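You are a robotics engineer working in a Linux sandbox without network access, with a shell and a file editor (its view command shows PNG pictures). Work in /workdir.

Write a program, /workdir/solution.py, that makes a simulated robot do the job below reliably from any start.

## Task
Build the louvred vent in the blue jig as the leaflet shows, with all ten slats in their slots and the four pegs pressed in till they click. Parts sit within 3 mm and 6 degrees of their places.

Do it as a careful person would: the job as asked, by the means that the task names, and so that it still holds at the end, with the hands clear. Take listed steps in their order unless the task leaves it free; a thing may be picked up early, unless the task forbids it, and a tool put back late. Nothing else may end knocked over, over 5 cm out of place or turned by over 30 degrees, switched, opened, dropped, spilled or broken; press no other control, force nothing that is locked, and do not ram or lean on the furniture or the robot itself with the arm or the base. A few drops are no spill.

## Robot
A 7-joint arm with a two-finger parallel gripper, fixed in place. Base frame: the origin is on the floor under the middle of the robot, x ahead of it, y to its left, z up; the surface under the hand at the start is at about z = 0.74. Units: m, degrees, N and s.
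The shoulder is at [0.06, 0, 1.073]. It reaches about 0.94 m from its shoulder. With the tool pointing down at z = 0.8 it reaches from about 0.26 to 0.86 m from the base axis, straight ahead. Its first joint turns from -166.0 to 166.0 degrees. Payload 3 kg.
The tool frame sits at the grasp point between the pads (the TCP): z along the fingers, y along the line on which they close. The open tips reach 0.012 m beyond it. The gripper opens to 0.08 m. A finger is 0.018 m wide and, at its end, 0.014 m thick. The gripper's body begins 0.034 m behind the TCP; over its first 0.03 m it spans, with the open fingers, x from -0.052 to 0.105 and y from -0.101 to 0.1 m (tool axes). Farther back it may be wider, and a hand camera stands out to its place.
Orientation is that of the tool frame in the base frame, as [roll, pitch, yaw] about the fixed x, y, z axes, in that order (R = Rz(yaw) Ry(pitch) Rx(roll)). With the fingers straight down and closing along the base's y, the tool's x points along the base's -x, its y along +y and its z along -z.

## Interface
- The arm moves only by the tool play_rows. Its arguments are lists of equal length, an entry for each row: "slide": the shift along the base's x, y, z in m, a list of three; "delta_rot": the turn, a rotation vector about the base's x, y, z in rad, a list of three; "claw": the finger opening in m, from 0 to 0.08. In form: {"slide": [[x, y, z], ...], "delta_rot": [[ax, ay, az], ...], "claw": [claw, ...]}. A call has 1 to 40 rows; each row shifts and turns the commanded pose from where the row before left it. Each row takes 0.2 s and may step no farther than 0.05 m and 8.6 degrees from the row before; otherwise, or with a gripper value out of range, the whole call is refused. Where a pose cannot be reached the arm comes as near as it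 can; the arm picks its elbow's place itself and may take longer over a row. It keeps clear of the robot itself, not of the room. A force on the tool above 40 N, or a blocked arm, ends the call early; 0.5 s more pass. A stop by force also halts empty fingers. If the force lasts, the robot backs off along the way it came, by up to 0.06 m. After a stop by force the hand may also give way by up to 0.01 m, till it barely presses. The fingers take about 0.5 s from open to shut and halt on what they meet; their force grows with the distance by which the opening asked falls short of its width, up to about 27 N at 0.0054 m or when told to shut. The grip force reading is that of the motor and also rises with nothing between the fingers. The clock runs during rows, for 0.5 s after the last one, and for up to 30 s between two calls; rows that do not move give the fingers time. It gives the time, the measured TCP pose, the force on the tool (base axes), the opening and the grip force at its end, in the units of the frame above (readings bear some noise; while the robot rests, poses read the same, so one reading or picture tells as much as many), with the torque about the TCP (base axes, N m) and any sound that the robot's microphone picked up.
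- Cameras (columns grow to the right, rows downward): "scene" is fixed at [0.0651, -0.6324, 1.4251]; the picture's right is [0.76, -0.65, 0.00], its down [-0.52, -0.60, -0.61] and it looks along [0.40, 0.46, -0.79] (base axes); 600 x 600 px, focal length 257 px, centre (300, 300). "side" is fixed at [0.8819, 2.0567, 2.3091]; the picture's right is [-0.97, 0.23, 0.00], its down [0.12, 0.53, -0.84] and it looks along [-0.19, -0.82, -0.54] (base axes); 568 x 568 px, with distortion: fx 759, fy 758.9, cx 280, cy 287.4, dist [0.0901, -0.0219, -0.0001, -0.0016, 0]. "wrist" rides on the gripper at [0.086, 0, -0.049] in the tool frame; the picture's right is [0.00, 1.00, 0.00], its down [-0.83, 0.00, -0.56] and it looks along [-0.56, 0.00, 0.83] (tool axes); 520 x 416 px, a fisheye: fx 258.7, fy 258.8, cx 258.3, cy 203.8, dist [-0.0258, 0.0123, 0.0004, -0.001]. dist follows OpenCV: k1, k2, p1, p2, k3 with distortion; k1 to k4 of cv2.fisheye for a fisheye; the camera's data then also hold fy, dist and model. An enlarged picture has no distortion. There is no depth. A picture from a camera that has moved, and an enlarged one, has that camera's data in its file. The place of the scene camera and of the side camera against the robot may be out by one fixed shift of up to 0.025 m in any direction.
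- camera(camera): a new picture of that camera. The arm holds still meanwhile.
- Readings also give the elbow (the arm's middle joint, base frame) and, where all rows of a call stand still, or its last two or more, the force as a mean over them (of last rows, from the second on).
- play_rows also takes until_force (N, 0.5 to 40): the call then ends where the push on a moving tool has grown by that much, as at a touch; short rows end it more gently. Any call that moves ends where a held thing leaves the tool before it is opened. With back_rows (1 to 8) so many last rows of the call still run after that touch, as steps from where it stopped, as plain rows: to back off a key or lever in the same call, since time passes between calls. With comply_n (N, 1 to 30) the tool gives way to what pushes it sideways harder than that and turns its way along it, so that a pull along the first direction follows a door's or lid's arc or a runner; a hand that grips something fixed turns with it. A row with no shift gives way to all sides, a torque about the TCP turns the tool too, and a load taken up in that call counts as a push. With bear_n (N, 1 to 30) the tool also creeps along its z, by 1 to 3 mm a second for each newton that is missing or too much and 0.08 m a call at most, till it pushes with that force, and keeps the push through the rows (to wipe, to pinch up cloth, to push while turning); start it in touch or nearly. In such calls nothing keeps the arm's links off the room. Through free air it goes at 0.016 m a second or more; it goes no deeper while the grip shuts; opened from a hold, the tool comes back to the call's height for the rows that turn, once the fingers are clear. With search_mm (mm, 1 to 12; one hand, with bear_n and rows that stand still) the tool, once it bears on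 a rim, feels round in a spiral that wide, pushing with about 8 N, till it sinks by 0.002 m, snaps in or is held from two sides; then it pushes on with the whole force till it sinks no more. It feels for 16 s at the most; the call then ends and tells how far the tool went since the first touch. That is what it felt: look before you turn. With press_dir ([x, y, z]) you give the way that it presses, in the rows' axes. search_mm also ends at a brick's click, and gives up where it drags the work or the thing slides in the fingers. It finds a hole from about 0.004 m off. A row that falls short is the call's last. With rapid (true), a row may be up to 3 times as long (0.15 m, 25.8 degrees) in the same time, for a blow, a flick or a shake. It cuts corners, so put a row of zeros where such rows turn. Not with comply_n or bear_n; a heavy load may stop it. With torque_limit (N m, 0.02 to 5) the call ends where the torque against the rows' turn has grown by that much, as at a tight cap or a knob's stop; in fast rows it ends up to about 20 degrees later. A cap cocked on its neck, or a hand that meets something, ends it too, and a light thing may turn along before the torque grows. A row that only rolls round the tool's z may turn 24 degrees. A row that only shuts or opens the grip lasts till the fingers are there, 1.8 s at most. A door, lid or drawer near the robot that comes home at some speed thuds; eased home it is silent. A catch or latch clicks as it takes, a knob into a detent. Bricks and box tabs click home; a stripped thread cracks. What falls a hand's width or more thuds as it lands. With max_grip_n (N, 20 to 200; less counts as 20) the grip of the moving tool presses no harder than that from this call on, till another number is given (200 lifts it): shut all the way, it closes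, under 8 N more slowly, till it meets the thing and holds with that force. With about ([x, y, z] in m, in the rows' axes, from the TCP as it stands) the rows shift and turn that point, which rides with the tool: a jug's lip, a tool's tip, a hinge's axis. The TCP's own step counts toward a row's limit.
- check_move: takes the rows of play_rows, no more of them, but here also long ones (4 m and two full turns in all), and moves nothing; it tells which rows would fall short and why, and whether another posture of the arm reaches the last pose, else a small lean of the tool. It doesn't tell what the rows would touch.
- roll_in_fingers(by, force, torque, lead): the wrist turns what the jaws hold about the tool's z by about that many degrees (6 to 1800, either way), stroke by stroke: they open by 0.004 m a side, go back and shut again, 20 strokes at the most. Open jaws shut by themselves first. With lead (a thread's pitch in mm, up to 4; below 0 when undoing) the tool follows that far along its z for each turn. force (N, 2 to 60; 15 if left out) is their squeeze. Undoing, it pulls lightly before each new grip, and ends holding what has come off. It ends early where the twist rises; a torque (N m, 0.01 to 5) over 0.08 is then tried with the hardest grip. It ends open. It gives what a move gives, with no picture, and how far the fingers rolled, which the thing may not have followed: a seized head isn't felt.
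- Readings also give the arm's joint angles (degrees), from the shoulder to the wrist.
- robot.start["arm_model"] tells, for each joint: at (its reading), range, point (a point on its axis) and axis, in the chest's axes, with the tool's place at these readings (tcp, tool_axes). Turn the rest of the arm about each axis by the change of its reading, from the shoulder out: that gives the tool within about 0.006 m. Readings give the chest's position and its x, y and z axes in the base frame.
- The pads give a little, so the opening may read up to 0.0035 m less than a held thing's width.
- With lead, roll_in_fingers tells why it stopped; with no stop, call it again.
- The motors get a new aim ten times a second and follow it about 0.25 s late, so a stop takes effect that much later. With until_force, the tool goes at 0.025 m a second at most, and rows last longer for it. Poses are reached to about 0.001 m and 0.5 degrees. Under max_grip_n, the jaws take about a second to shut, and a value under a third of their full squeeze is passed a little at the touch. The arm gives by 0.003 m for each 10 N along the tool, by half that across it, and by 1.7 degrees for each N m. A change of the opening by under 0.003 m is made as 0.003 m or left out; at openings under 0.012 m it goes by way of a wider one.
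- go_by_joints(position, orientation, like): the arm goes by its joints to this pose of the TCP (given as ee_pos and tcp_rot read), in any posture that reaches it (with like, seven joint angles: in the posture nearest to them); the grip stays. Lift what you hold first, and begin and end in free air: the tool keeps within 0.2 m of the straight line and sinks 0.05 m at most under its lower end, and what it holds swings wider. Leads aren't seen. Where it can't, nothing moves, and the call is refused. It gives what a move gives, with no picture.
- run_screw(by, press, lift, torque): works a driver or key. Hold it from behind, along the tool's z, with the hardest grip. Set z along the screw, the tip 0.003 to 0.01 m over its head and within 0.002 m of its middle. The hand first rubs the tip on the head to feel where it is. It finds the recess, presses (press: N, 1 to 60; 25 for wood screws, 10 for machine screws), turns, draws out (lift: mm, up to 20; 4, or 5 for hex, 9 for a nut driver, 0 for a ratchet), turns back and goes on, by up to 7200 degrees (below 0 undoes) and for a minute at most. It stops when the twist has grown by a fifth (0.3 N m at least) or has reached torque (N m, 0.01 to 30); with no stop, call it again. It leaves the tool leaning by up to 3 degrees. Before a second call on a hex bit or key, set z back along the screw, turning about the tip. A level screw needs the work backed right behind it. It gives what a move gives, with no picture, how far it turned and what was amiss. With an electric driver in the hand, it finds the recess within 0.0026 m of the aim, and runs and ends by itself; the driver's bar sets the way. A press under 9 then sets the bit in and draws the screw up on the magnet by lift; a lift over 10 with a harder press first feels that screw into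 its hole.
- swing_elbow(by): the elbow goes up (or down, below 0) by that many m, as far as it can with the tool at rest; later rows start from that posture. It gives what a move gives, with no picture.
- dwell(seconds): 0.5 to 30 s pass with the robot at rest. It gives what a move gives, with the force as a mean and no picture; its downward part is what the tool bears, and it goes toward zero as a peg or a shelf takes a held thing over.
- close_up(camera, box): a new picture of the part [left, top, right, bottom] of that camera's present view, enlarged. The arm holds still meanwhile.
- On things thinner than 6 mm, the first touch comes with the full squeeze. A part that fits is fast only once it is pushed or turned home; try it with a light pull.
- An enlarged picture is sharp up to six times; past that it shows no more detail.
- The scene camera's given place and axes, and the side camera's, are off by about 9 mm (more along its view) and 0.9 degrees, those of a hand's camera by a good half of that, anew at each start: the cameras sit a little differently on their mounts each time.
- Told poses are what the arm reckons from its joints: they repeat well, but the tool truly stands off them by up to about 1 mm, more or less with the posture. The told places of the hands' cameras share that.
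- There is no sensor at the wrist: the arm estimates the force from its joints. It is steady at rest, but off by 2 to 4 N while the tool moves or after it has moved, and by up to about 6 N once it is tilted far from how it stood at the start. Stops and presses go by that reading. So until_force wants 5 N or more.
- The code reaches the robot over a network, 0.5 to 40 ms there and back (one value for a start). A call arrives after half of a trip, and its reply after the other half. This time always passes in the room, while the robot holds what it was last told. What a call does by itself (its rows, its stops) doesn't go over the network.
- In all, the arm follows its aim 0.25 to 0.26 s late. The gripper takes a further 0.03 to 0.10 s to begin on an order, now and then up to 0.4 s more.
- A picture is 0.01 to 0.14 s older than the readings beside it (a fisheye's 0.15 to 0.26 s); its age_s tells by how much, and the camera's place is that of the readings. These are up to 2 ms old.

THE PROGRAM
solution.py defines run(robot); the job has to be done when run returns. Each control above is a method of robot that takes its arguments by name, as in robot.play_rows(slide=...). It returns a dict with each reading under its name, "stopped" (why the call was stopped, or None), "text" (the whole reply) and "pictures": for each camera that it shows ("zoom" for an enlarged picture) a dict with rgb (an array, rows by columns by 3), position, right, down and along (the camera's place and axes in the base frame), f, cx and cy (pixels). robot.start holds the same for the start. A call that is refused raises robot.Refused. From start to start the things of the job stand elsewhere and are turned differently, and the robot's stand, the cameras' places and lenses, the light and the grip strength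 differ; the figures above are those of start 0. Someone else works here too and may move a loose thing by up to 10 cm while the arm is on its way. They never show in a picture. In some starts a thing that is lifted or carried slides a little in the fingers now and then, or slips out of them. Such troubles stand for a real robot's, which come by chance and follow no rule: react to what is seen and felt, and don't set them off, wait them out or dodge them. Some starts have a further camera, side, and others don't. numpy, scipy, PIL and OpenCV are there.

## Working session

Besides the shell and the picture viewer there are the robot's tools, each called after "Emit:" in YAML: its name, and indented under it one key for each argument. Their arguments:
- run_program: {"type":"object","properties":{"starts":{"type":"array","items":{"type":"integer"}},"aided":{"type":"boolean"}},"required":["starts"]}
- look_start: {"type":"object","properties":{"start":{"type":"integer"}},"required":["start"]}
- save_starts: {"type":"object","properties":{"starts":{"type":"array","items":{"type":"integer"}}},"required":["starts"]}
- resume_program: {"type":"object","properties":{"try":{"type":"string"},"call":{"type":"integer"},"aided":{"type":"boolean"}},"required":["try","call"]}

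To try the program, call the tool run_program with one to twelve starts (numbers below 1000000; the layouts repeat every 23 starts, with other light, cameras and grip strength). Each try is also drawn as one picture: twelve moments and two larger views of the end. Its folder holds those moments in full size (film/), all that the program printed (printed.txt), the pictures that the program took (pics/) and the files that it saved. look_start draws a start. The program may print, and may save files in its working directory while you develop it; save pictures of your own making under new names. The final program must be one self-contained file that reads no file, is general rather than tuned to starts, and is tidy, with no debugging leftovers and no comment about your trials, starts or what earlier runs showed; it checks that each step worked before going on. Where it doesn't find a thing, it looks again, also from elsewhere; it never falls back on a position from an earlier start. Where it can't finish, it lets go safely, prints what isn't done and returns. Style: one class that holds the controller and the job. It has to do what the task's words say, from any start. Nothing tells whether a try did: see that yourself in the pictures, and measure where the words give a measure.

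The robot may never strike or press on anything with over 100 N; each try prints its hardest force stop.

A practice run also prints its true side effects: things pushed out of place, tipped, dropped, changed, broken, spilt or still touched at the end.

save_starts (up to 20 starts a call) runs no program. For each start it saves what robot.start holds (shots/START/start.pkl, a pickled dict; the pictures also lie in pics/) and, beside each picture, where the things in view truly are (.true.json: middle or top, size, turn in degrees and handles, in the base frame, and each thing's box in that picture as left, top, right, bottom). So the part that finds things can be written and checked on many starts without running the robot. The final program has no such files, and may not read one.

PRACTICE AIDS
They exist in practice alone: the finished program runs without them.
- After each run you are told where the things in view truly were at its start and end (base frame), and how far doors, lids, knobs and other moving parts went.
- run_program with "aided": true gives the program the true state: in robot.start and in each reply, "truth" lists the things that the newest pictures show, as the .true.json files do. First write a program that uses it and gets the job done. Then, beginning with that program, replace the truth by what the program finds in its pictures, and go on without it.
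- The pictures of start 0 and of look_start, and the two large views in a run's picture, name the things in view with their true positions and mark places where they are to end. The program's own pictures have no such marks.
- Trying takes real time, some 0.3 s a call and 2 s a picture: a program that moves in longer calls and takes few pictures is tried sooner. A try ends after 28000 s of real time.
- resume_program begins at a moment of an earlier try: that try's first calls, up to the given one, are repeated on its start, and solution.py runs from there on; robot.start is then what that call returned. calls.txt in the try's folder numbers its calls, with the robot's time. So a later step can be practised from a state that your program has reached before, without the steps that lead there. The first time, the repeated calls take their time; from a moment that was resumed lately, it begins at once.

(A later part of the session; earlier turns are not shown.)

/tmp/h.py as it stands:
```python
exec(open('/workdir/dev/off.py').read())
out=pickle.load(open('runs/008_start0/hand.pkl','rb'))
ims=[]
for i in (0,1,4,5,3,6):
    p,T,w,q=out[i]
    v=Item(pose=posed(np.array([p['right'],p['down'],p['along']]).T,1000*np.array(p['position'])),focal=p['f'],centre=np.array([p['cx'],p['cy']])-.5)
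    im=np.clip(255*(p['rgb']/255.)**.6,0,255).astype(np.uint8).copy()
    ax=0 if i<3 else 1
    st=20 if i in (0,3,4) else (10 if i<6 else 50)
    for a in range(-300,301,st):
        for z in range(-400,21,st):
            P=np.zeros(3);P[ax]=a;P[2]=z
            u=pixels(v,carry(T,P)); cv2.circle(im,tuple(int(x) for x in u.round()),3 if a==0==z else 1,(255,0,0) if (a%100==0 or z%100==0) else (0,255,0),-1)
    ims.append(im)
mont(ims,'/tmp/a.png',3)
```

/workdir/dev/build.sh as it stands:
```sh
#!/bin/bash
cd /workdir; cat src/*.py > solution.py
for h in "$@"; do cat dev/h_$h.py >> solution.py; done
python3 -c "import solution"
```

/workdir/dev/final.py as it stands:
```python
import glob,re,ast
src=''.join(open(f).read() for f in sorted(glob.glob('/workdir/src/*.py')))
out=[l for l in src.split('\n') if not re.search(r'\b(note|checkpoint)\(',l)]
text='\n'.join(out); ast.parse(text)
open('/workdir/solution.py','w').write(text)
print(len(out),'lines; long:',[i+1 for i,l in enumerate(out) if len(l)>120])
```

Emit:
run_program:
  starts: [109,124,125,126,127,128,129,130,131,133,134,116]

```text
start 109: the program ran to its end; ended at 1552 s after 833 calls; force stops 0; side effects: none; picture: runs/057_start109/film.png
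truly, at the start (base frame, m): near louvre stile middle [0.447, 0.196, 0.76], turned 178.0 degrees; dovetailed rail middle [0.472, 0.41, 0.76], turned -1.0 degrees; cover strip middle [0.247, -0.086, 0.746], turned -89.0 degrees; louvre slat middle [0.284, 0.329, 0.77], turned 179.0 degrees; louvre slat middle [0.317, 0.329, 0.77], turned 180.0 degrees; louvre slat middle [0.35, 0.329, 0.77], turned -180.0 degrees; louvre slat middle [0.383, 0.328, 0.77], turned 179.0 degrees; louvre slat middle [0.416, 0.328, 0.77], turned 180.0 degrees; far louvre stile middle [0.502, -0.299, 0.76], turned 2.0 degrees; dovetailed rail middle [0.51, -0.506, 0.76], turned 1.0 degrees; cover strip middle [0.636, -0.04, 0.746], turned -82.0 degrees; louvre slat middle [0.265, -0.45, 0.77], turned 180.0 degrees; louvre slat middle [0.298, -0.452, 0.77], turned 180.0 degrees; louvre slat middle [0.331, -0.453, 0.77], turned 180.0 degrees; louvre slat middle [0.364, -0.455, 0.77], turned 180.0 degrees; louvre slat middle [0.397, -0.457, 0.77], turned 180.0 degrees
truly, at the end (base frame, m): near louvre stile middle [0.365, -0.06, 0.769], turned -90.0 degrees; dovetailed rail middle [0.445, 0.108, 0.769], turned -90.0 degrees; cover strip middle [0.365, -0.06, 0.795], turned -90.0 degrees; louvre slat middle [0.445, -0.186, 0.769], turned 90.0 degrees; louvre slat middle [0.446, -0.018, 0.769], turned 90.0 degrees; louvre slat middle [0.445, 0.01, 0.769], turned 90.0 degrees; louvre slat middle [0.446, 0.038, 0.769], turned 90.0 degrees; louvre slat middle [0.445, 0.066, 0.769], turned 90.0 degrees; far louvre stile middle [0.525, -0.06, 0.769], turned -90.0 degrees; dovetailed rail middle [0.445, -0.228, 0.769], turned -90.0 degrees; cover strip middle [0.526, -0.06, 0.795], turned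 90.0 degrees; louvre slat middle [0.445, -0.158, 0.769], turned 90.0 degrees; louvre slat middle [0.445, -0.13, 0.769], turned 90.0 degrees; louvre slat middle [0.444, -0.102, 0.769], turned 90.0 degrees; louvre slat middle [0.445, -0.074, 0.769], turned 90.0 degrees; louvre slat middle [0.444, -0.046, 0.769], turned 90.0 degrees
Setback: the far stile slipped out of the fingers.
Setback: the rail slipped out of the fingers.
The vent is built.

start 124: the program ran to its end; ended at 1262 s after 709 calls; force stops 0; side effects: none; picture: runs/057_start124/film.png
truly, at the start (base frame, m): near louvre stile middle [0.518, 0.154, 0.76], turned 176.0 degrees; dovetailed rail middle [0.538, 0.295, 0.76], turned -11.0 degrees; cover strip middle [0.355, -0.091, 0.746], turned -91.0 degrees; louvre slat middle [0.316, 0.324, 0.77], turned 179.0 degrees; louvre slat middle [0.349, 0.322, 0.77], turned 179.0 degrees; louvre slat middle [0.382, 0.321, 0.77], turned 180.0 degrees; louvre slat middle [0.415, 0.319, 0.77], turned 178.0 degrees; louvre slat middle [0.448, 0.317, 0.77], turned 179.0 degrees; far louvre stile middle [0.559, -0.363, 0.76], turned 4.0 degrees; dovetailed rail middle [0.659, -0.625, 0.76], turned -88.0 degrees; cover strip middle [0.683, -0.113, 0.746], turned -90.0 degrees; louvre slat middle [0.313, -0.541, 0.77], turned 180.0 degrees; louvre slat middle [0.346, -0.543, 0.77], turned 180.0 degrees; louvre slat middle [0.379, -0.545, 0.77], turned 180.0 degrees; louvre slat middle [0.412, -0.546, 0.77], turned 180.0 degrees; louvre slat middle [0.445, -0.548, 0.77], turned 180.0 degrees
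truly, at the end (base frame, m): near louvre stile middle [0.415, -0.109, 0.769], turned -90.0 degrees; dovetailed rail middle [0.496, 0.059, 0.769], turned -90.0 degrees; cover strip middle [0.415, -0.109, 0.795], turned -90.0 degrees; louvre slat middle [0.495, -0.235, 0.769], turned 90.0 degrees; louvre slat middle [0.495, -0.067, 0.769], turned 90.0 degrees; louvre slat middle [0.495, -0.039, 0.769], turned 90.0 degrees; louvre slat middle [0.495, -0.011, 0.769], turned 90.0 degrees; louvre slat middle [0.495, 0.017, 0.769], turned 90.0 degrees; far louvre stile middle [0.575, -0.11, 0.769], turned -90.0 degrees; dovetailed rail middle [0.496, -0.277, 0.769], turned 90.0 degrees; cover strip middle [0.576, -0.11, 0.795], turned -90.0 degrees; louvre slat middle [0.495, -0.207, 0.769], turned 90.0 degrees; louvre slat middle [0.495, -0.179, 0.769], turned 90.0 degrees; louvre slat middle [0.496, -0.151, 0.769], turned 90.0 degrees; louvre slat middle [0.496, -0.123, 0.769], turned 90.0 degrees; louvre slat middle [0.495, -0.095, 0.769], turned 90.0 degrees
The vent is built.

start 125: the program ran to its end; ended at 1788 s after 933 calls; force stops 0; side effects: none; picture: runs/057_start125/film.png
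truly, at the start (base frame, m): near louvre stile middle [0.553, 0.18, 0.76], turned -179.0 degrees; dovetailed rail middle [0.551, 0.363, 0.76], turned 0.0 degrees; cover strip middle [0.358, -0.06, 0.746], turned -89.0 degrees; louvre slat middle [0.323, 0.318, 0.77], turned 178.0 degrees; louvre slat middle [0.356, 0.32, 0.77], turned 178.0 degrees; louvre slat middle [0.389, 0.322, 0.77], turned 180.0 degrees; louvre slat middle [0.422, 0.323, 0.77], turned 177.0 degrees; louvre slat middle [0.455, 0.325, 0.77], turned 178.0 degrees; far louvre stile middle [0.503, -0.31, 0.76], turned 4.0 degrees; dovetailed rail middle [0.729, -0.566, 0.76], turned 160.0 degrees; cover strip middle [0.65, -0.057, 0.746], turned -85.0 degrees; louvre slat middle [0.331, -0.441, 0.77], turned -180.0 degrees; louvre slat middle [0.364, -0.441, 0.77], turned -180.0 degrees; louvre slat middle [0.397, -0.44, 0.77], turned -180.0 degrees; louvre slat middle [0.43, -0.44, 0.77], turned -180.0 degrees; louvre slat middle [0.463, -0.439, 0.77], turned -180.0 degrees
truly, at the end (base frame, m): near louvre stile middle [0.415, -0.06, 0.769], turned -90.0 degrees; dovetailed rail middle [0.495, 0.108, 0.769], turned 90.0 degrees; cover strip middle [0.575, -0.06, 0.795], turned 90.0 degrees; louvre slat middle [0.495, -0.186, 0.769], turned 90.0 degrees; louvre slat middle [0.495, -0.018, 0.769], turned 90.0 degrees; louvre slat middle [0.494, 0.01, 0.769], turned 90.0 degrees; louvre slat middle [0.495, 0.038, 0.769], turned 90.0 degrees; louvre slat middle [0.495, 0.066, 0.769], turned 90.0 degrees; far louvre stile middle [0.575, -0.06, 0.769], turned -90.0 degrees; dovetailed rail middle [0.495, -0.228, 0.769], turned 90.0 degrees; cover strip middle [0.415, -0.06, 0.795], turned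 -90.0 degrees; louvre slat middle [0.494, -0.158, 0.769], turned 90.0 degrees; louvre slat middle [0.494, -0.13, 0.769], turned 90.0 degrees; louvre slat middle [0.495, -0.102, 0.769], turned 90.0 degrees; louvre slat middle [0.495, -0.074, 0.769], turned 90.0 degrees; louvre slat middle [0.495, -0.046, 0.769], turned 90.0 degrees
Setback: the strip slipped out of the fingers.
Setback: the far stile slipped out of the fingers.
Setback: the rail does not lie in its place.
The vent is built.

start 126: the program did not end by itself; ended at 1230 s after 693 calls; force stops 0; side effects: lv peg1 is still touched; picture: runs/057_start126/film.png
truly, at the start (base frame, m): near louvre stile middle [0.285, 0.489, 0.76], turned -136.0 degrees; dovetailed rail middle [0.164, 0.642, 0.76], turned 50.0 degrees; cover strip middle [0.341, 0.201, 0.746], turned -46.0 degrees; louvre slat middle [0.04, 0.473, 0.77], turned -98.0 degrees; louvre slat middle [0.06, 0.499, 0.77], turned -98.0 degrees; louvre slat middle [0.079, 0.526, 0.77], turned -96.0 degrees; louvre slat middle [0.099, 0.552, 0.77], turned -98.0 degrees; louvre slat middle [0.118, 0.579, 0.77], turned -98.0 degrees; far louvre stile middle [0.665, 0.109, 0.76], turned 46.0 degrees; dovetailed rail middle [0.791, 0.017, 0.76], turned 54.0 degrees; cover strip middle [0.59, 0.458, 0.746], turned -60.0 degrees; louvre slat middle [0.613, -0.104, 0.77], turned -132.0 degrees; louvre slat middle [0.638, -0.083, 0.77], turned -132.0 degrees; louvre slat middle [0.664, -0.062, 0.77], turned -132.0 degrees; louvre slat middle [0.689, -0.041, 0.77], turned -132.0 degrees; louvre slat middle [0.715, -0.02, 0.77], turned -132.0 degrees
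truly, at the end (base frame, m): near louvre stile middle [0.406, 0.251, 0.769], turned -45.0 degrees; dovetailed rail middle [0.344, 0.427, 0.769], turned 135.0 degrees; cover strip middle [0.407, 0.252, 0.795], turned -45.0 degrees; louvre slat middle [0.551, 0.218, 0.77], turned 135.0 degrees; louvre slat middle [0.432, 0.337, 0.769], turned 135.0 degrees; louvre slat middle [0.413, 0.357, 0.769], turned 135.0 degrees; louvre slat middle [0.393, 0.377, 0.769], turned 135.0 degrees; louvre slat middle [0.373, 0.397, 0.769], turned 135.0 degrees; far louvre stile middle [0.52, 0.365, 0.769], turned -45.0 degrees; dovetailed rail middle [0.582, 0.189, 0.769], turned 135.0 degrees; cover strip middle [0.52, 0.365, 0.795], turned -45.0 degrees; louvre slat middle [0.532, 0.239, 0.769], turned 135.0 degrees; louvre slat middle [0.512, 0.258, 0.769], turned 135.0 degrees; louvre slat middle [0.492, 0.278, 0.769], turned 135.0 degrees; louvre slat middle [0.472, 0.298, 0.769], turned 135.0 degrees; louvre slat middle [0.453, 0.318, 0.769], turned 135.0 degrees

start 127: the program ran to its end; ended at 1418 s after 776 calls; force stops 0; side effects: none; picture: runs/057_start127/film.png
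truly, at the start (base frame, m): near louvre stile middle [0.517, 0.216, 0.76], turned 177.0 degrees; dovetailed rail middle [0.539, 0.399, 0.76], turned -7.0 degrees; cover strip middle [0.316, -0.07, 0.746], turned -87.0 degrees; louvre slat middle [0.325, 0.41, 0.77], turned 180.0 degrees; louvre slat middle [0.355, 0.398, 0.77], turned 180.0 degrees; louvre slat middle [0.386, 0.385, 0.77], turned 180.0 degrees; louvre slat middle [0.417, 0.373, 0.77], turned 180.0 degrees; louvre slat middle [0.447, 0.361, 0.77], turned 180.0 degrees; far louvre stile middle [0.505, -0.317, 0.76], turned 0.0 degrees; dovetailed rail middle [0.538, -0.461, 0.76], turned 12.0 degrees; cover strip middle [0.639, -0.083, 0.746], turned -87.0 degrees; louvre slat middle [0.319, -0.5, 0.77], turned 180.0 degrees; louvre slat middle [0.352, -0.498, 0.77], turned 180.0 degrees; louvre slat middle [0.385, -0.496, 0.77], turned 180.0 degrees; louvre slat middle [0.418, -0.495, 0.77], turned 180.0 degrees; louvre slat middle [0.451, -0.493, 0.77], turned 180.0 degrees
truly, at the end (base frame, m): near louvre stile middle [0.415, -0.06, 0.769], turned -90.0 degrees; dovetailed rail middle [0.496, 0.108, 0.769], turned -90.0 degrees; cover strip middle [0.576, -0.061, 0.795], turned 90.0 degrees; louvre slat middle [0.495, -0.186, 0.769], turned 90.0 degrees; louvre slat middle [0.495, -0.018, 0.769], turned 90.0 degrees; louvre slat middle [0.495, 0.01, 0.769], turned 90.0 degrees; louvre slat middle [0.495, 0.038, 0.769], turned 90.0 degrees; louvre slat middle [0.495, 0.066, 0.769], turned 90.0 degrees; far louvre stile middle [0.575, -0.06, 0.769], turned -90.0 degrees; dovetailed rail middle [0.495, -0.228, 0.769], turned 90.0 degrees; cover strip middle [0.416, -0.06, 0.795], turned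 -90.0 degrees; louvre slat middle [0.494, -0.158, 0.769], turned 90.0 degrees; louvre slat middle [0.496, -0.13, 0.769], turned 90.0 degrees; louvre slat middle [0.495, -0.102, 0.769], turned 90.0 degrees; louvre slat middle [0.495, -0.074, 0.769], turned 90.0 degrees; louvre slat middle [0.495, -0.046, 0.769], turned 90.0 degrees
The vent is built.

start 128: the program ran to its end; ended at 1354 s after 742 calls; force stops 2, the hardest at 44 N; side effects: none; picture: runs/057_start128/film.png
truly, at the start (base frame, m): near louvre stile middle [0.508, 0.044, 0.76], turned 180.0 degrees; dovetailed rail middle [0.543, 0.179, 0.76], turned -7.0 degrees; cover strip middle [0.329, -0.216, 0.746], turned -86.0 degrees; louvre slat middle [0.341, 0.251, 0.77], turned 0.0 degrees; louvre slat middle [0.373, 0.242, 0.77], turned 0.0 degrees; louvre slat middle [0.405, 0.233, 0.77], turned 0.0 degrees; louvre slat middle [0.436, 0.224, 0.77], turned 0.0 degrees; louvre slat middle [0.468, 0.214, 0.77], turned 0.0 degrees; far louvre stile middle [0.701, -0.46, 0.76], turned 2.0 degrees; dovetailed rail middle [0.552, -0.654, 0.76], turned 3.0 degrees; cover strip middle [0.673, -0.199, 0.746], turned -92.0 degrees; louvre slat middle [0.349, -0.629, 0.77], turned 0.0 degrees; louvre slat middle [0.379, -0.642, 0.77], turned 0.0 degrees; louvre slat middle [0.41, -0.654, 0.77], turned 0.0 degrees; louvre slat middle [0.44, -0.667, 0.77], turned 0.0 degrees; louvre slat middle [0.471, -0.679, 0.77], turned 0.0 degrees
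truly, at the end (base frame, m): near louvre stile middle [0.415, -0.211, 0.769], turned -90.0 degrees; dovetailed rail middle [0.495, -0.042, 0.769], turned -90.0 degrees; cover strip middle [0.416, -0.21, 0.795], turned -90.0 degrees; louvre slat middle [0.495, -0.336, 0.769], turned 90.0 degrees; louvre slat middle [0.495, -0.168, 0.769], turned 90.0 degrees; louvre slat middle [0.495, -0.14, 0.769], turned 90.0 degrees; louvre slat middle [0.496, -0.112, 0.769], turned 90.0 degrees; louvre slat middle [0.495, -0.084, 0.769], turned 90.0 degrees; far louvre stile middle [0.575, -0.21, 0.769], turned -90.0 degrees; dovetailed rail middle [0.495, -0.378, 0.769], turned -90.0 degrees; cover strip middle [0.576, -0.21, 0.795], turned 90.0 degrees; louvre slat middle [0.495, -0.196, 0.769], turned 90.0 degrees; louvre slat middle [0.495, -0.224, 0.769], turned 90.0 degrees; louvre slat middle [0.495, -0.252, 0.769], turned 90.0 degrees; louvre slat middle [0.495, -0.28, 0.769], turned 90.0 degrees; louvre slat middle [0.495, -0.308, 0.769], turned 90.0 degrees
The vent is built.

start 129: the program ran to its end; ended at 1478 s after 820 calls; force stops 1, the hardest at 40 N; side effects: none; picture: runs/057_start129/film.png
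truly, at the start (base frame, m): near louvre stile middle [0.52, 0.212, 0.76], turned 180.0 degrees; dovetailed rail middle [0.536, 0.388, 0.76], turned 8.0 degrees; cover strip middle [0.33, -0.02, 0.746], turned -91.0 degrees; louvre slat middle [0.308, 0.359, 0.77], turned 178.0 degrees; louvre slat middle [0.341, 0.357, 0.77], turned 178.0 degrees; louvre slat middle [0.374, 0.354, 0.77], turned 180.0 degrees; louvre slat middle [0.407, 0.352, 0.77], turned 178.0 degrees; louvre slat middle [0.439, 0.35, 0.77], turned 178.0 degrees; far louvre stile middle [0.505, -0.326, 0.76], turned 1.0 degrees; dovetailed rail middle [0.551, -0.497, 0.76], turned -3.0 degrees; cover strip middle [0.666, -0.083, 0.746], turned -88.0 degrees; louvre slat middle [0.314, -0.477, 0.77], turned -175.0 degrees; louvre slat middle [0.347, -0.474, 0.77], turned -175.0 degrees; louvre slat middle [0.38, -0.471, 0.77], turned -175.0 degrees; louvre slat middle [0.413, -0.468, 0.77], turned -175.0 degrees; louvre slat middle [0.445, -0.465, 0.77], turned -175.0 degrees
truly, at the end (base frame, m): near louvre stile middle [0.415, -0.06, 0.769], turned -90.0 degrees; dovetailed rail middle [0.495, 0.108, 0.769], turned -90.0 degrees; cover strip middle [0.415, -0.06, 0.795], turned -90.0 degrees; louvre slat middle [0.495, -0.185, 0.769], turned 90.0 degrees; louvre slat middle [0.494, -0.017, 0.769], turned 90.0 degrees; louvre slat middle [0.495, 0.011, 0.769], turned 90.0 degrees; louvre slat middle [0.495, 0.039, 0.769], turned 90.0 degrees; louvre slat middle [0.495, 0.067, 0.769], turned 90.0 degrees; far louvre stile middle [0.575, -0.06, 0.769], turned -90.0 degrees; dovetailed rail middle [0.495, -0.228, 0.769], turned -90.0 degrees; cover strip middle [0.576, -0.06, 0.795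], turned -90.0 degrees; louvre slat middle [0.495, -0.157, 0.769], turned 90.0 degrees; louvre slat middle [0.495, -0.129, 0.769], turned 90.0 degrees; louvre slat middle [0.495, -0.101, 0.769], turned 90.0 degrees; louvre slat middle [0.495, -0.073, 0.769], turned 90.0 degrees; louvre slat middle [0.495, -0.045, 0.769], turned 90.0 degrees
The vent is built.

start 130: the program ran to its end; ended at 1449 s after 784 calls; force stops 0; side effects: none; picture: runs/057_start130/film.png
truly, at the start (base frame, m): near louvre stile middle [0.331, 0.456, 0.76], turned -136.0 degrees; dovetailed rail middle [0.245, 0.579, 0.76], turned 45.0 degrees; cover strip middle [0.389, 0.128, 0.746], turned -45.0 degrees; louvre slat middle [0.129, 0.429, 0.77], turned -135.0 degrees; louvre slat middle [0.135, 0.462, 0.77], turned -135.0 degrees; louvre slat middle [0.14, 0.494, 0.77], turned -135.0 degrees; louvre slat middle [0.146, 0.527, 0.77], turned -135.0 degrees; louvre slat middle [0.152, 0.559, 0.77], turned -135.0 degrees; far louvre stile middle [0.709, 0.097, 0.76], turned 45.0 degrees; dovetailed rail middle [0.849, -0.006, 0.76], turned 50.0 degrees; cover strip middle [0.615, 0.407, 0.746], turned -47.0 degrees; louvre slat middle [0.67, -0.128, 0.77], turned -135.0 degrees; louvre slat middle [0.69, -0.102, 0.77], turned -135.0 degrees; louvre slat middle [0.71, -0.075, 0.77], turned -135.0 degrees; louvre slat middle [0.73, -0.049, 0.77], turned -135.0 degrees; louvre slat middle [0.75, -0.023, 0.77], turned -135.0 degrees
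truly, at the end (base frame, m): near louvre stile middle [0.442, 0.216, 0.769], turned -45.0 degrees; dovetailed rail middle [0.38, 0.391, 0.769], turned -45.0 degrees; cover strip middle [0.442, 0.216, 0.795], turned -45.0 degrees; louvre slat middle [0.409, 0.362, 0.769], turned 135.0 degrees; louvre slat middle [0.429, 0.341, 0.769], turned 135.0 degrees; louvre slat middle [0.449, 0.322, 0.769], turned 135.0 degrees; louvre slat middle [0.567, 0.203, 0.769], turned 135.0 degrees; louvre slat middle [0.587, 0.183, 0.769], turned 135.0 degrees; far louvre stile middle [0.556, 0.329, 0.769], turned -45.0 degrees; dovetailed rail middle [0.617, 0.153, 0.769], turned -45.0 degrees; cover strip middle [0.556, 0.328, 0.795], turned -45.0 degrees; louvre slat middle [0.548, 0.223, 0.769], turned 135.0 degrees; louvre slat middle [0.528, 0.242, 0.769], turned 135.0 degrees; louvre slat middle [0.508, 0.263, 0.769], turned 135.0 degrees; louvre slat middle [0.489, 0.282, 0.769], turned 135.0 degrees; louvre slat middle [0.468, 0.302, 0.769], turned 135.0 degrees
The vent is built.

start 131: the program ran to its end; ended at 1452 s after 773 calls; force stops 0; side effects: none; picture: runs/057_start131/film.png
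truly, at the start (base frame, m): near louvre stile middle [0.47, 0.062, 0.76], turned 180.0 degrees; dovetailed rail middle [0.499, 0.226, 0.76], turned -4.0 degrees; cover strip middle [0.285, -0.211, 0.746], turned -91.0 degrees; louvre slat middle [0.293, 0.174, 0.77], turned 178.0 degrees; louvre slat middle [0.326, 0.172, 0.77], turned 178.0 degrees; louvre slat middle [0.359, 0.171, 0.77], turned 180.0 degrees; louvre slat middle [0.392, 0.169, 0.77], turned 177.0 degrees; louvre slat middle [0.425, 0.168, 0.77], turned 178.0 degrees; far louvre stile middle [0.47, -0.482, 0.76], turned 0.0 degrees; dovetailed rail middle [0.508, -0.659, 0.76], turned 0.0 degrees; cover strip middle [0.618, -0.202, 0.746], turned -78.0 degrees; louvre slat middle [0.277, -0.628, 0.77], turned 180.0 degrees; louvre slat middle [0.31, -0.627, 0.77], turned 180.0 degrees; louvre slat middle [0.343, -0.625, 0.77], turned 180.0 degrees; louvre slat middle [0.376, -0.624, 0.77], turned 180.0 degrees; louvre slat middle [0.409, -0.622, 0.77], turned 180.0 degrees
truly, at the end (base frame, m): near louvre stile middle [0.365, -0.21, 0.769], turned -90.0 degrees; dovetailed rail middle [0.445, -0.042, 0.769], turned 90.0 degrees; cover strip middle [0.365, -0.21, 0.795], turned -90.0 degrees; louvre slat middle [0.445, -0.336, 0.769], turned 90.0 degrees; louvre slat middle [0.446, -0.168, 0.769], turned 90.0 degrees; louvre slat middle [0.445, -0.14, 0.769], turned 90.0 degrees; louvre slat middle [0.445, -0.112, 0.769], turned 90.0 degrees; louvre slat middle [0.445, -0.084, 0.769], turned 90.0 degrees; far louvre stile middle [0.525, -0.21, 0.769], turned -90.0 degrees; dovetailed rail middle [0.445, -0.378, 0.769], turned -90.0 degrees; cover strip middle [0.526, -0.21, 0.795],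 turned -90.0 degrees; louvre slat middle [0.445, -0.308, 0.769], turned 90.0 degrees; louvre slat middle [0.445, -0.28, 0.769], turned 90.0 degrees; louvre slat middle [0.445, -0.252, 0.769], turned 90.0 degrees; louvre slat middle [0.445, -0.224, 0.769], turned 90.0 degrees; louvre slat middle [0.445, -0.196, 0.769], turned 90.0 degrees
The vent is built.

start 133: the program ran to its end; ended at 1479 s after 776 calls; force stops 0; side effects: none; picture: runs/057_start133/film.png
truly, at the start (base frame, m): near louvre stile middle [0.494, 0.04, 0.76], turned 178.0 degrees; dovetailed rail middle [0.482, 0.227, 0.76], turned 0.0 degrees; cover strip middle [0.267, -0.275, 0.746], turned -93.0 degrees; louvre slat middle [0.287, 0.185, 0.77], turned 90.0 degrees; louvre slat middle [0.32, 0.185, 0.77], turned 90.0 degrees; louvre slat middle [0.353, 0.184, 0.77], turned 0.0 degrees; louvre slat middle [0.386, 0.184, 0.77], turned 90.0 degrees; louvre slat middle [0.419, 0.184, 0.77], turned 90.0 degrees; far louvre stile middle [0.544, -0.474, 0.76], turned -180.0 degrees; dovetailed rail middle [0.483, -0.64, 0.76], turned -1.0 degrees; cover strip middle [0.596, -0.216, 0.746], turned -88.0 degrees; louvre slat middle [0.289, -0.638, 0.77], turned -180.0 degrees; louvre slat middle [0.322, -0.642, 0.77], turned -180.0 degrees; louvre slat middle [0.355, -0.646, 0.77], turned -180.0 degrees; louvre slat middle [0.387, -0.65, 0.77], turned -180.0 degrees; louvre slat middle [0.42, -0.654, 0.77], turned -180.0 degrees
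truly, at the end (base frame, m): near louvre stile middle [0.365, -0.209, 0.769], turned -90.0 degrees; dovetailed rail middle [0.445, -0.042, 0.769], turned 90.0 degrees; cover strip middle [0.365, -0.209, 0.795], turned -90.0 degrees; louvre slat middle [0.445, -0.196, 0.769], turned 90.0 degrees; louvre slat middle [0.444, -0.168, 0.769], turned 90.0 degrees; louvre slat middle [0.444, -0.14, 0.769], turned 90.0 degrees; louvre slat middle [0.444, -0.112, 0.769], turned 90.0 degrees; louvre slat middle [0.445, -0.084, 0.769], turned 90.0 degrees; far louvre stile middle [0.525, -0.211, 0.769], turned -90.0 degrees; dovetailed rail middle [0.445, -0.378, 0.769], turned 90.0 degrees; cover strip middle [0.525, -0.21, 0.795], turned -90.0 degrees; louvre slat middle [0.444, -0.336, 0.769], turned 90.0 degrees; louvre slat middle [0.445, -0.308, 0.769], turned 90.0 degrees; louvre slat middle [0.444, -0.28, 0.769], turned 90.0 degrees; louvre slat middle [0.444, -0.224, 0.769], turned 90.0 degrees; louvre slat middle [0.444, -0.252, 0.769], turned 90.0 degrees
The vent is built.

start 134: the program ran to its end; ended at 1370 s after 744 calls; force stops 0; side effects: none; picture: runs/057_start134/film.png
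truly, at the start (base frame, m): near louvre stile middle [0.488, 0.093, 0.76], turned -178.0 degrees; dovetailed rail middle [0.584, 0.298, 0.76], turned 87.0 degrees; cover strip middle [0.303, -0.254, 0.746], turned -91.0 degrees; louvre slat middle [0.28, 0.232, 0.77], turned 178.0 degrees; louvre slat middle [0.313, 0.233, 0.77], turned 178.0 degrees; louvre slat middle [0.346, 0.234, 0.77], turned -180.0 degrees; louvre slat middle [0.379, 0.235, 0.77], turned 179.0 degrees; louvre slat middle [0.412, 0.236, 0.77], turned 179.0 degrees; far louvre stile middle [0.589, -0.425, 0.76], turned 2.0 degrees; dovetailed rail middle [0.498, -0.572, 0.76], turned -2.0 degrees; cover strip middle [0.649, -0.155, 0.746], turned -81.0 degrees; louvre slat middle [0.277, -0.587, 0.77], turned -180.0 degrees; louvre slat middle [0.31, -0.589, 0.77], turned -180.0 degrees; louvre slat middle [0.343, -0.591, 0.77], turned -180.0 degrees; louvre slat middle [0.376, -0.592, 0.77], turned -180.0 degrees; louvre slat middle [0.409, -0.594, 0.77], turned -180.0 degrees
truly, at the end (base frame, m): near louvre stile middle [0.365, -0.16, 0.769], turned -90.0 degrees; dovetailed rail middle [0.445, 0.008, 0.769], turned 90.0 degrees; cover strip middle [0.365, -0.159, 0.795], turned 90.0 degrees; louvre slat middle [0.445, -0.146, 0.769], turned 90.0 degrees; louvre slat middle [0.445, -0.118, 0.769], turned 90.0 degrees; louvre slat middle [0.445, -0.09, 0.769], turned 90.0 degrees; louvre slat middle [0.445, -0.062, 0.769], turned 90.0 degrees; louvre slat middle [0.446, -0.034, 0.769], turned 90.0 degrees; far louvre stile middle [0.525, -0.16, 0.769], turned -90.0 degrees; dovetailed rail middle [0.445, -0.328, 0.769], turned -90.0 degrees; cover strip middle [0.525, -0.16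, 0.795], turned -90.0 degrees; louvre slat middle [0.444, -0.286, 0.769], turned 90.0 degrees; louvre slat middle [0.445, -0.258, 0.769], turned 90.0 degrees; louvre slat middle [0.445, -0.23, 0.769], turned 90.0 degrees; louvre slat middle [0.445, -0.202, 0.769], turned 90.0 degrees; louvre slat middle [0.445, -0.174, 0.769], turned 90.0 degrees
The vent is built.

start 116: the program ran to its end; ended at 1776 s after 1030 calls; force stops 1, the hardest at 40 N; side effects: none; picture: runs/057_start116/film.png
truly, at the start (base frame, m): near louvre stile middle [0.277, 0.577, 0.76], turned -135.0 degrees; dovetailed rail middle [0.282, 0.837, 0.76], turned 42.0 degrees; cover strip middle [0.345, 0.259, 0.746], turned -44.0 degrees; louvre slat middle [0.021, 0.558, 0.77], turned -94.0 degrees; louvre slat middle [0.042, 0.583, 0.77], turned -94.0 degrees; louvre slat middle [0.064, 0.608, 0.77], turned -93.0 degrees; louvre slat middle [0.085, 0.633, 0.77], turned -94.0 degrees; louvre slat middle [0.106, 0.658, 0.77], turned -94.0 degrees; far louvre stile middle [0.796, 0.362, 0.76], turned -42.0 degrees; dovetailed rail middle [0.812, 0.124, 0.76], turned 44.0 degrees; cover strip middle [0.634, 0.437, 0.746], turned 134.0 degrees; louvre slat middle [0.624, -0.026, 0.77], turned -135.0 degrees; louvre slat middle [0.646, -0.001, 0.77], turned -135.0 degrees; louvre slat middle [0.667, 0.024, 0.77], turned -135.0 degrees; louvre slat middle [0.689, 0.049, 0.77], turned -135.0 degrees; louvre slat middle [0.711, 0.074, 0.77], turned -135.0 degrees
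truly, at the end (base frame, m): near louvre stile middle [0.406, 0.322, 0.769], turned -45.0 degrees; dovetailed rail middle [0.344, 0.497, 0.769], turned 135.0 degrees; cover strip middle [0.405, 0.322, 0.795], turned -45.0 degrees; louvre slat middle [0.552, 0.289, 0.769], turned 135.0 degrees; louvre slat middle [0.532, 0.309, 0.769], turned 135.0 degrees; louvre slat middle [0.413, 0.427, 0.769], turned 135.0 degrees; louvre slat middle [0.393, 0.447, 0.769], turned 135.0 degrees; louvre slat middle [0.373, 0.467, 0.769], turned 135.0 degrees; far louvre stile middle [0.52, 0.434, 0.769], turned -45.0 degrees; dovetailed rail middle [0.582, 0.259, 0.769], turned 135.0 degrees; cover strip middle [0.521, 0.434, 0.795], turned 135.0 degrees; louvre slat middle [0.513, 0.329, 0.769], turned 135.0 degrees; louvre slat middle [0.492, 0.348, 0.769], turned 135.0 degrees; louvre slat middle [0.472, 0.368, 0.769], turned 135.0 degrees; louvre slat middle [0.452, 0.388, 0.769], turned 135.0 degrees; louvre slat middle [0.433, 0.408, 0.769], turned 135.0 degrees
Setback: the rail did not go into its place.
The vent is built.
```

```bash
cd /workdir
ls -la --time-style=full-iso runs/057_start126 | cut -c25-; cat runs/057_start126/printed.txt; tail -25 runs/057_start126/calls.txt | cut -c1-260; ls -la --time-style=full-iso runs/057_start126/pics | tail -4 | cut -c25-; for d in runs/057*; do echo $d $(stat -c %y $d/calls.txt | cut -c12-19) $(stat -c %y $d/solution.py | cut -c12-19); done
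```

```text
nt    4096 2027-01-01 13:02:15.578785073 +0000 .
nt    4096 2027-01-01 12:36:19.042728183 +0000 ..
nt   15092 1970-01-01 00:00:00.000000000 +0000 calls.txt
nt    4096 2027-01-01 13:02:15.506785070 +0000 film
nt 1253862 1970-01-01 00:00:00.000000000 +0000 film.png
nt   12288 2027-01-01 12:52:33.790863006 +0000 pics
nt       0 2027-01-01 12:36:17.409610543 +0000 printed.txt
nt  104279 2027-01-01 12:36:17.023599596 +0000 solution.py
669 1176.8 s close_up
670 1178.3 s play_rows
671 1179.3 s play_rows
672 1180.2 s play_rows
673 1181.1 s play_rows
674 1184.4 s play_rows
675 1185.9 s play_rows
676 1187.2 s play_rows
677 1188.5 s play_rows
678 1197.2 s play_rows
679 1202.3 s play_rows
680 1203.2 s play_rows
681 1204.2 s play_rows
682 1205.1 s play_rows
683 1209.4 s play_rows
684 1210.7 s play_rows
685 1212.0 s play_rows
686 1214.0 s play_rows
687 1215.3 s play_rows
688 1217.4 s play_rows
689 1218.9 s play_rows
690 1221.7 s play_rows
691 1223.2 s play_rows
692 1226.8 s play_rows
693 1230.2 s play_rows
    199 1970-01-01 00:00:00.000000000 +0000 718_zoom.json
 255688 1970-01-01 00:00:00.000000000 +0000 718_zoom.png
    198 1970-01-01 00:00:00.000000000 +0000 723_zoom.json
 305431 1970-01-01 00:00:00.000000000 +0000 723_zoom.png
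runs/057_start109 00:00:00 12:36:17
runs/057_start116 00:00:00 12:35:53
runs/057_start124 00:00:00 12:35:53
runs/057_start125 00:00:00 12:36:06
runs/057_start126 00:00:00 12:36:17
runs/057_start127 00:00:00 12:36:14
runs/057_start128 00:00:00 12:36:19
runs/057_start129 00:00:00 12:35:53
runs/057_start130 00:00:00 12:36:03
runs/057_start131 00:00:00 12:36:03
runs/057_start133 00:00:00 12:36:04
runs/057_start134 00:00:00 12:35:54
```

View /workdir/runs/057_start126/film.png

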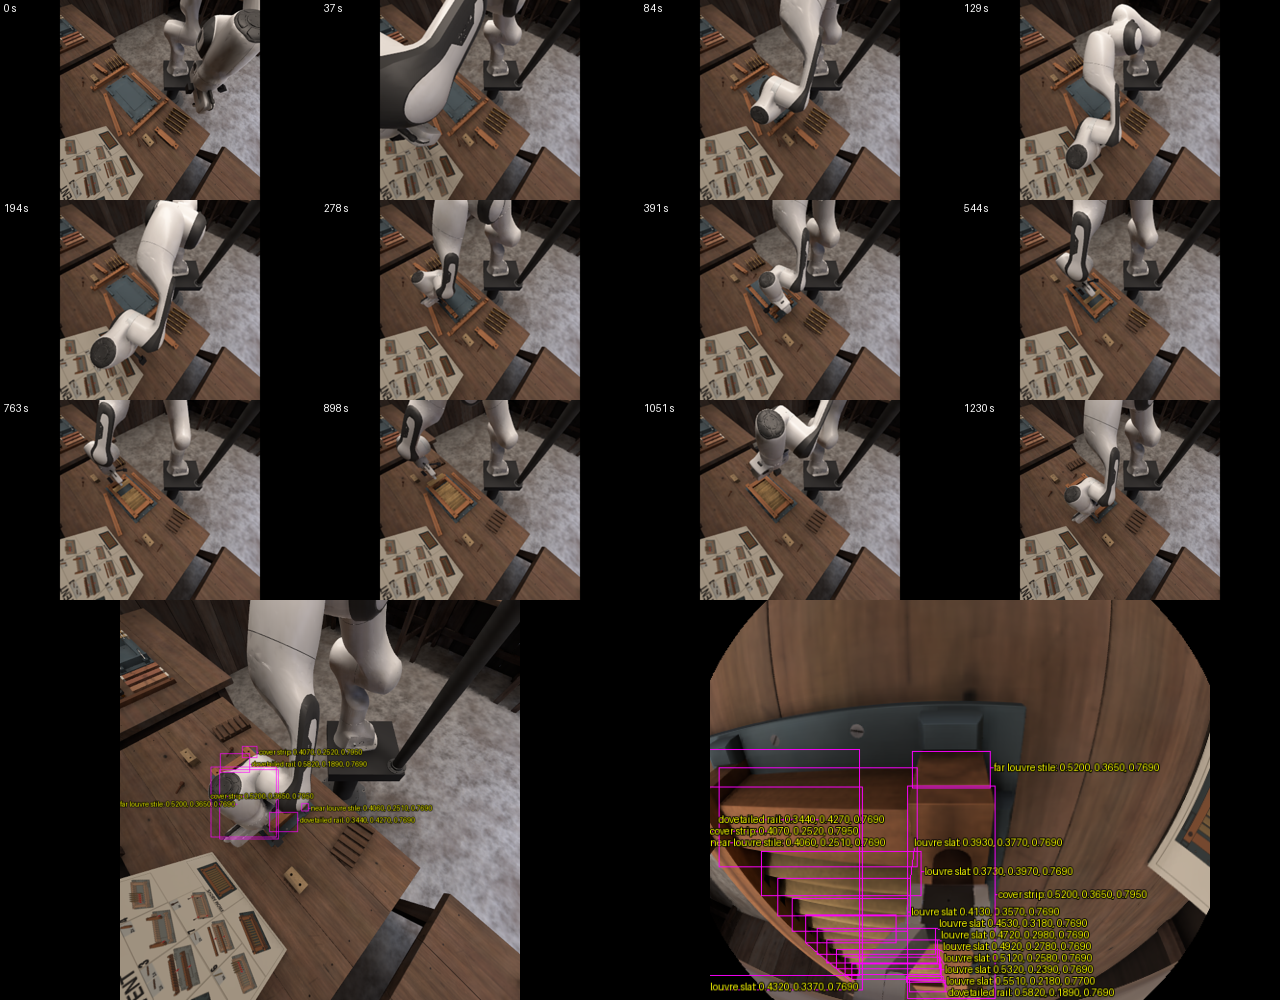

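```bash
cd /workdir; for d in runs/057*; do echo $d pics $(stat -c %y $d/pics | cut -c12-19) printed $(stat -c %y $d/printed.txt | cut -c12-19) film $(stat -c %y $d/film | cut -c12-19); done; for s in 124 130 128; do tail -22 runs/057_start$s/calls.txt | awk '{if(p)printf "%.1f ",$2-p; p=$2}'; echo; done; head -3 runs/057_start126/calls.txt; free -g; nproc; cat /sys/fs/cgroup/memory.max /sys/fs/cgroup/memory.events /sys/fs/cgroup/memory.peak 2>/dev/null; df -h /workdir | tail -1; du -sh runs
```

```text
runs/057_start109 pics 13:05:07 printed 13:06:20 film 13:06:50
runs/057_start116 pics 13:08:22 printed 13:10:52 film 13:11:21
runs/057_start124 pics 12:56:33 printed 13:02:14 film 13:02:44
runs/057_start125 pics 13:09:31 printed 13:10:40 film 13:11:10
runs/057_start126 pics 12:52:33 printed 12:36:17 film 13:02:15
runs/057_start127 pics 13:03:17 printed 13:04:31 film 13:05:00
runs/057_start128 pics 13:02:26 printed 13:03:44 film 13:04:13
runs/057_start129 pics 13:04:18 printed 13:05:36 film 13:06:04
runs/057_start130 pics 13:03:27 printed 13:04:46 film 13:05:15
runs/057_start131 pics 13:04:54 printed 13:06:13 film 13:06:42
runs/057_start133 pics 13:04:54 printed 13:06:12 film 13:06:41
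runs/057_start134 pics 13:02:31 printed 13:04:18 film 13:04:46
3.5 1.5 1.3 1.5 7.3 1.1 1.1 1.1 4.5 1.5 1.5 1.6 1.5 1.5 1.5 1.5 1.5 1.5 2.3 1.4 2.4 
1.7 1.5 1.5 7.1 1.4 1.0 1.1 4.2 1.5 1.5 1.5 1.5 1.5 1.5 1.5 1.5 1.5 1.5 2.2 1.1 2.3 
1.8 1.5 1.5 7.0 1.1 1.1 1.1 4.0 1.5 1.6 1.5 1.5 1.5 1.5 1.5 1.5 1.5 1.5 2.3 1.1 2.3 
1 0.0 s close_up
2 1.6 s go_by_joints
3 6.8 s play_rows
               total        used        free      shared  buff/cache   available
Mem:               3           0           3           0           0           3
Swap:              0           0           0
2
/dev/vda        252G   12G   70G  15% /
10G	runs
```

```bash
cd /workdir
bash dev/build.sh log t; rm -f notes.txt
```

```text
(no output)
```

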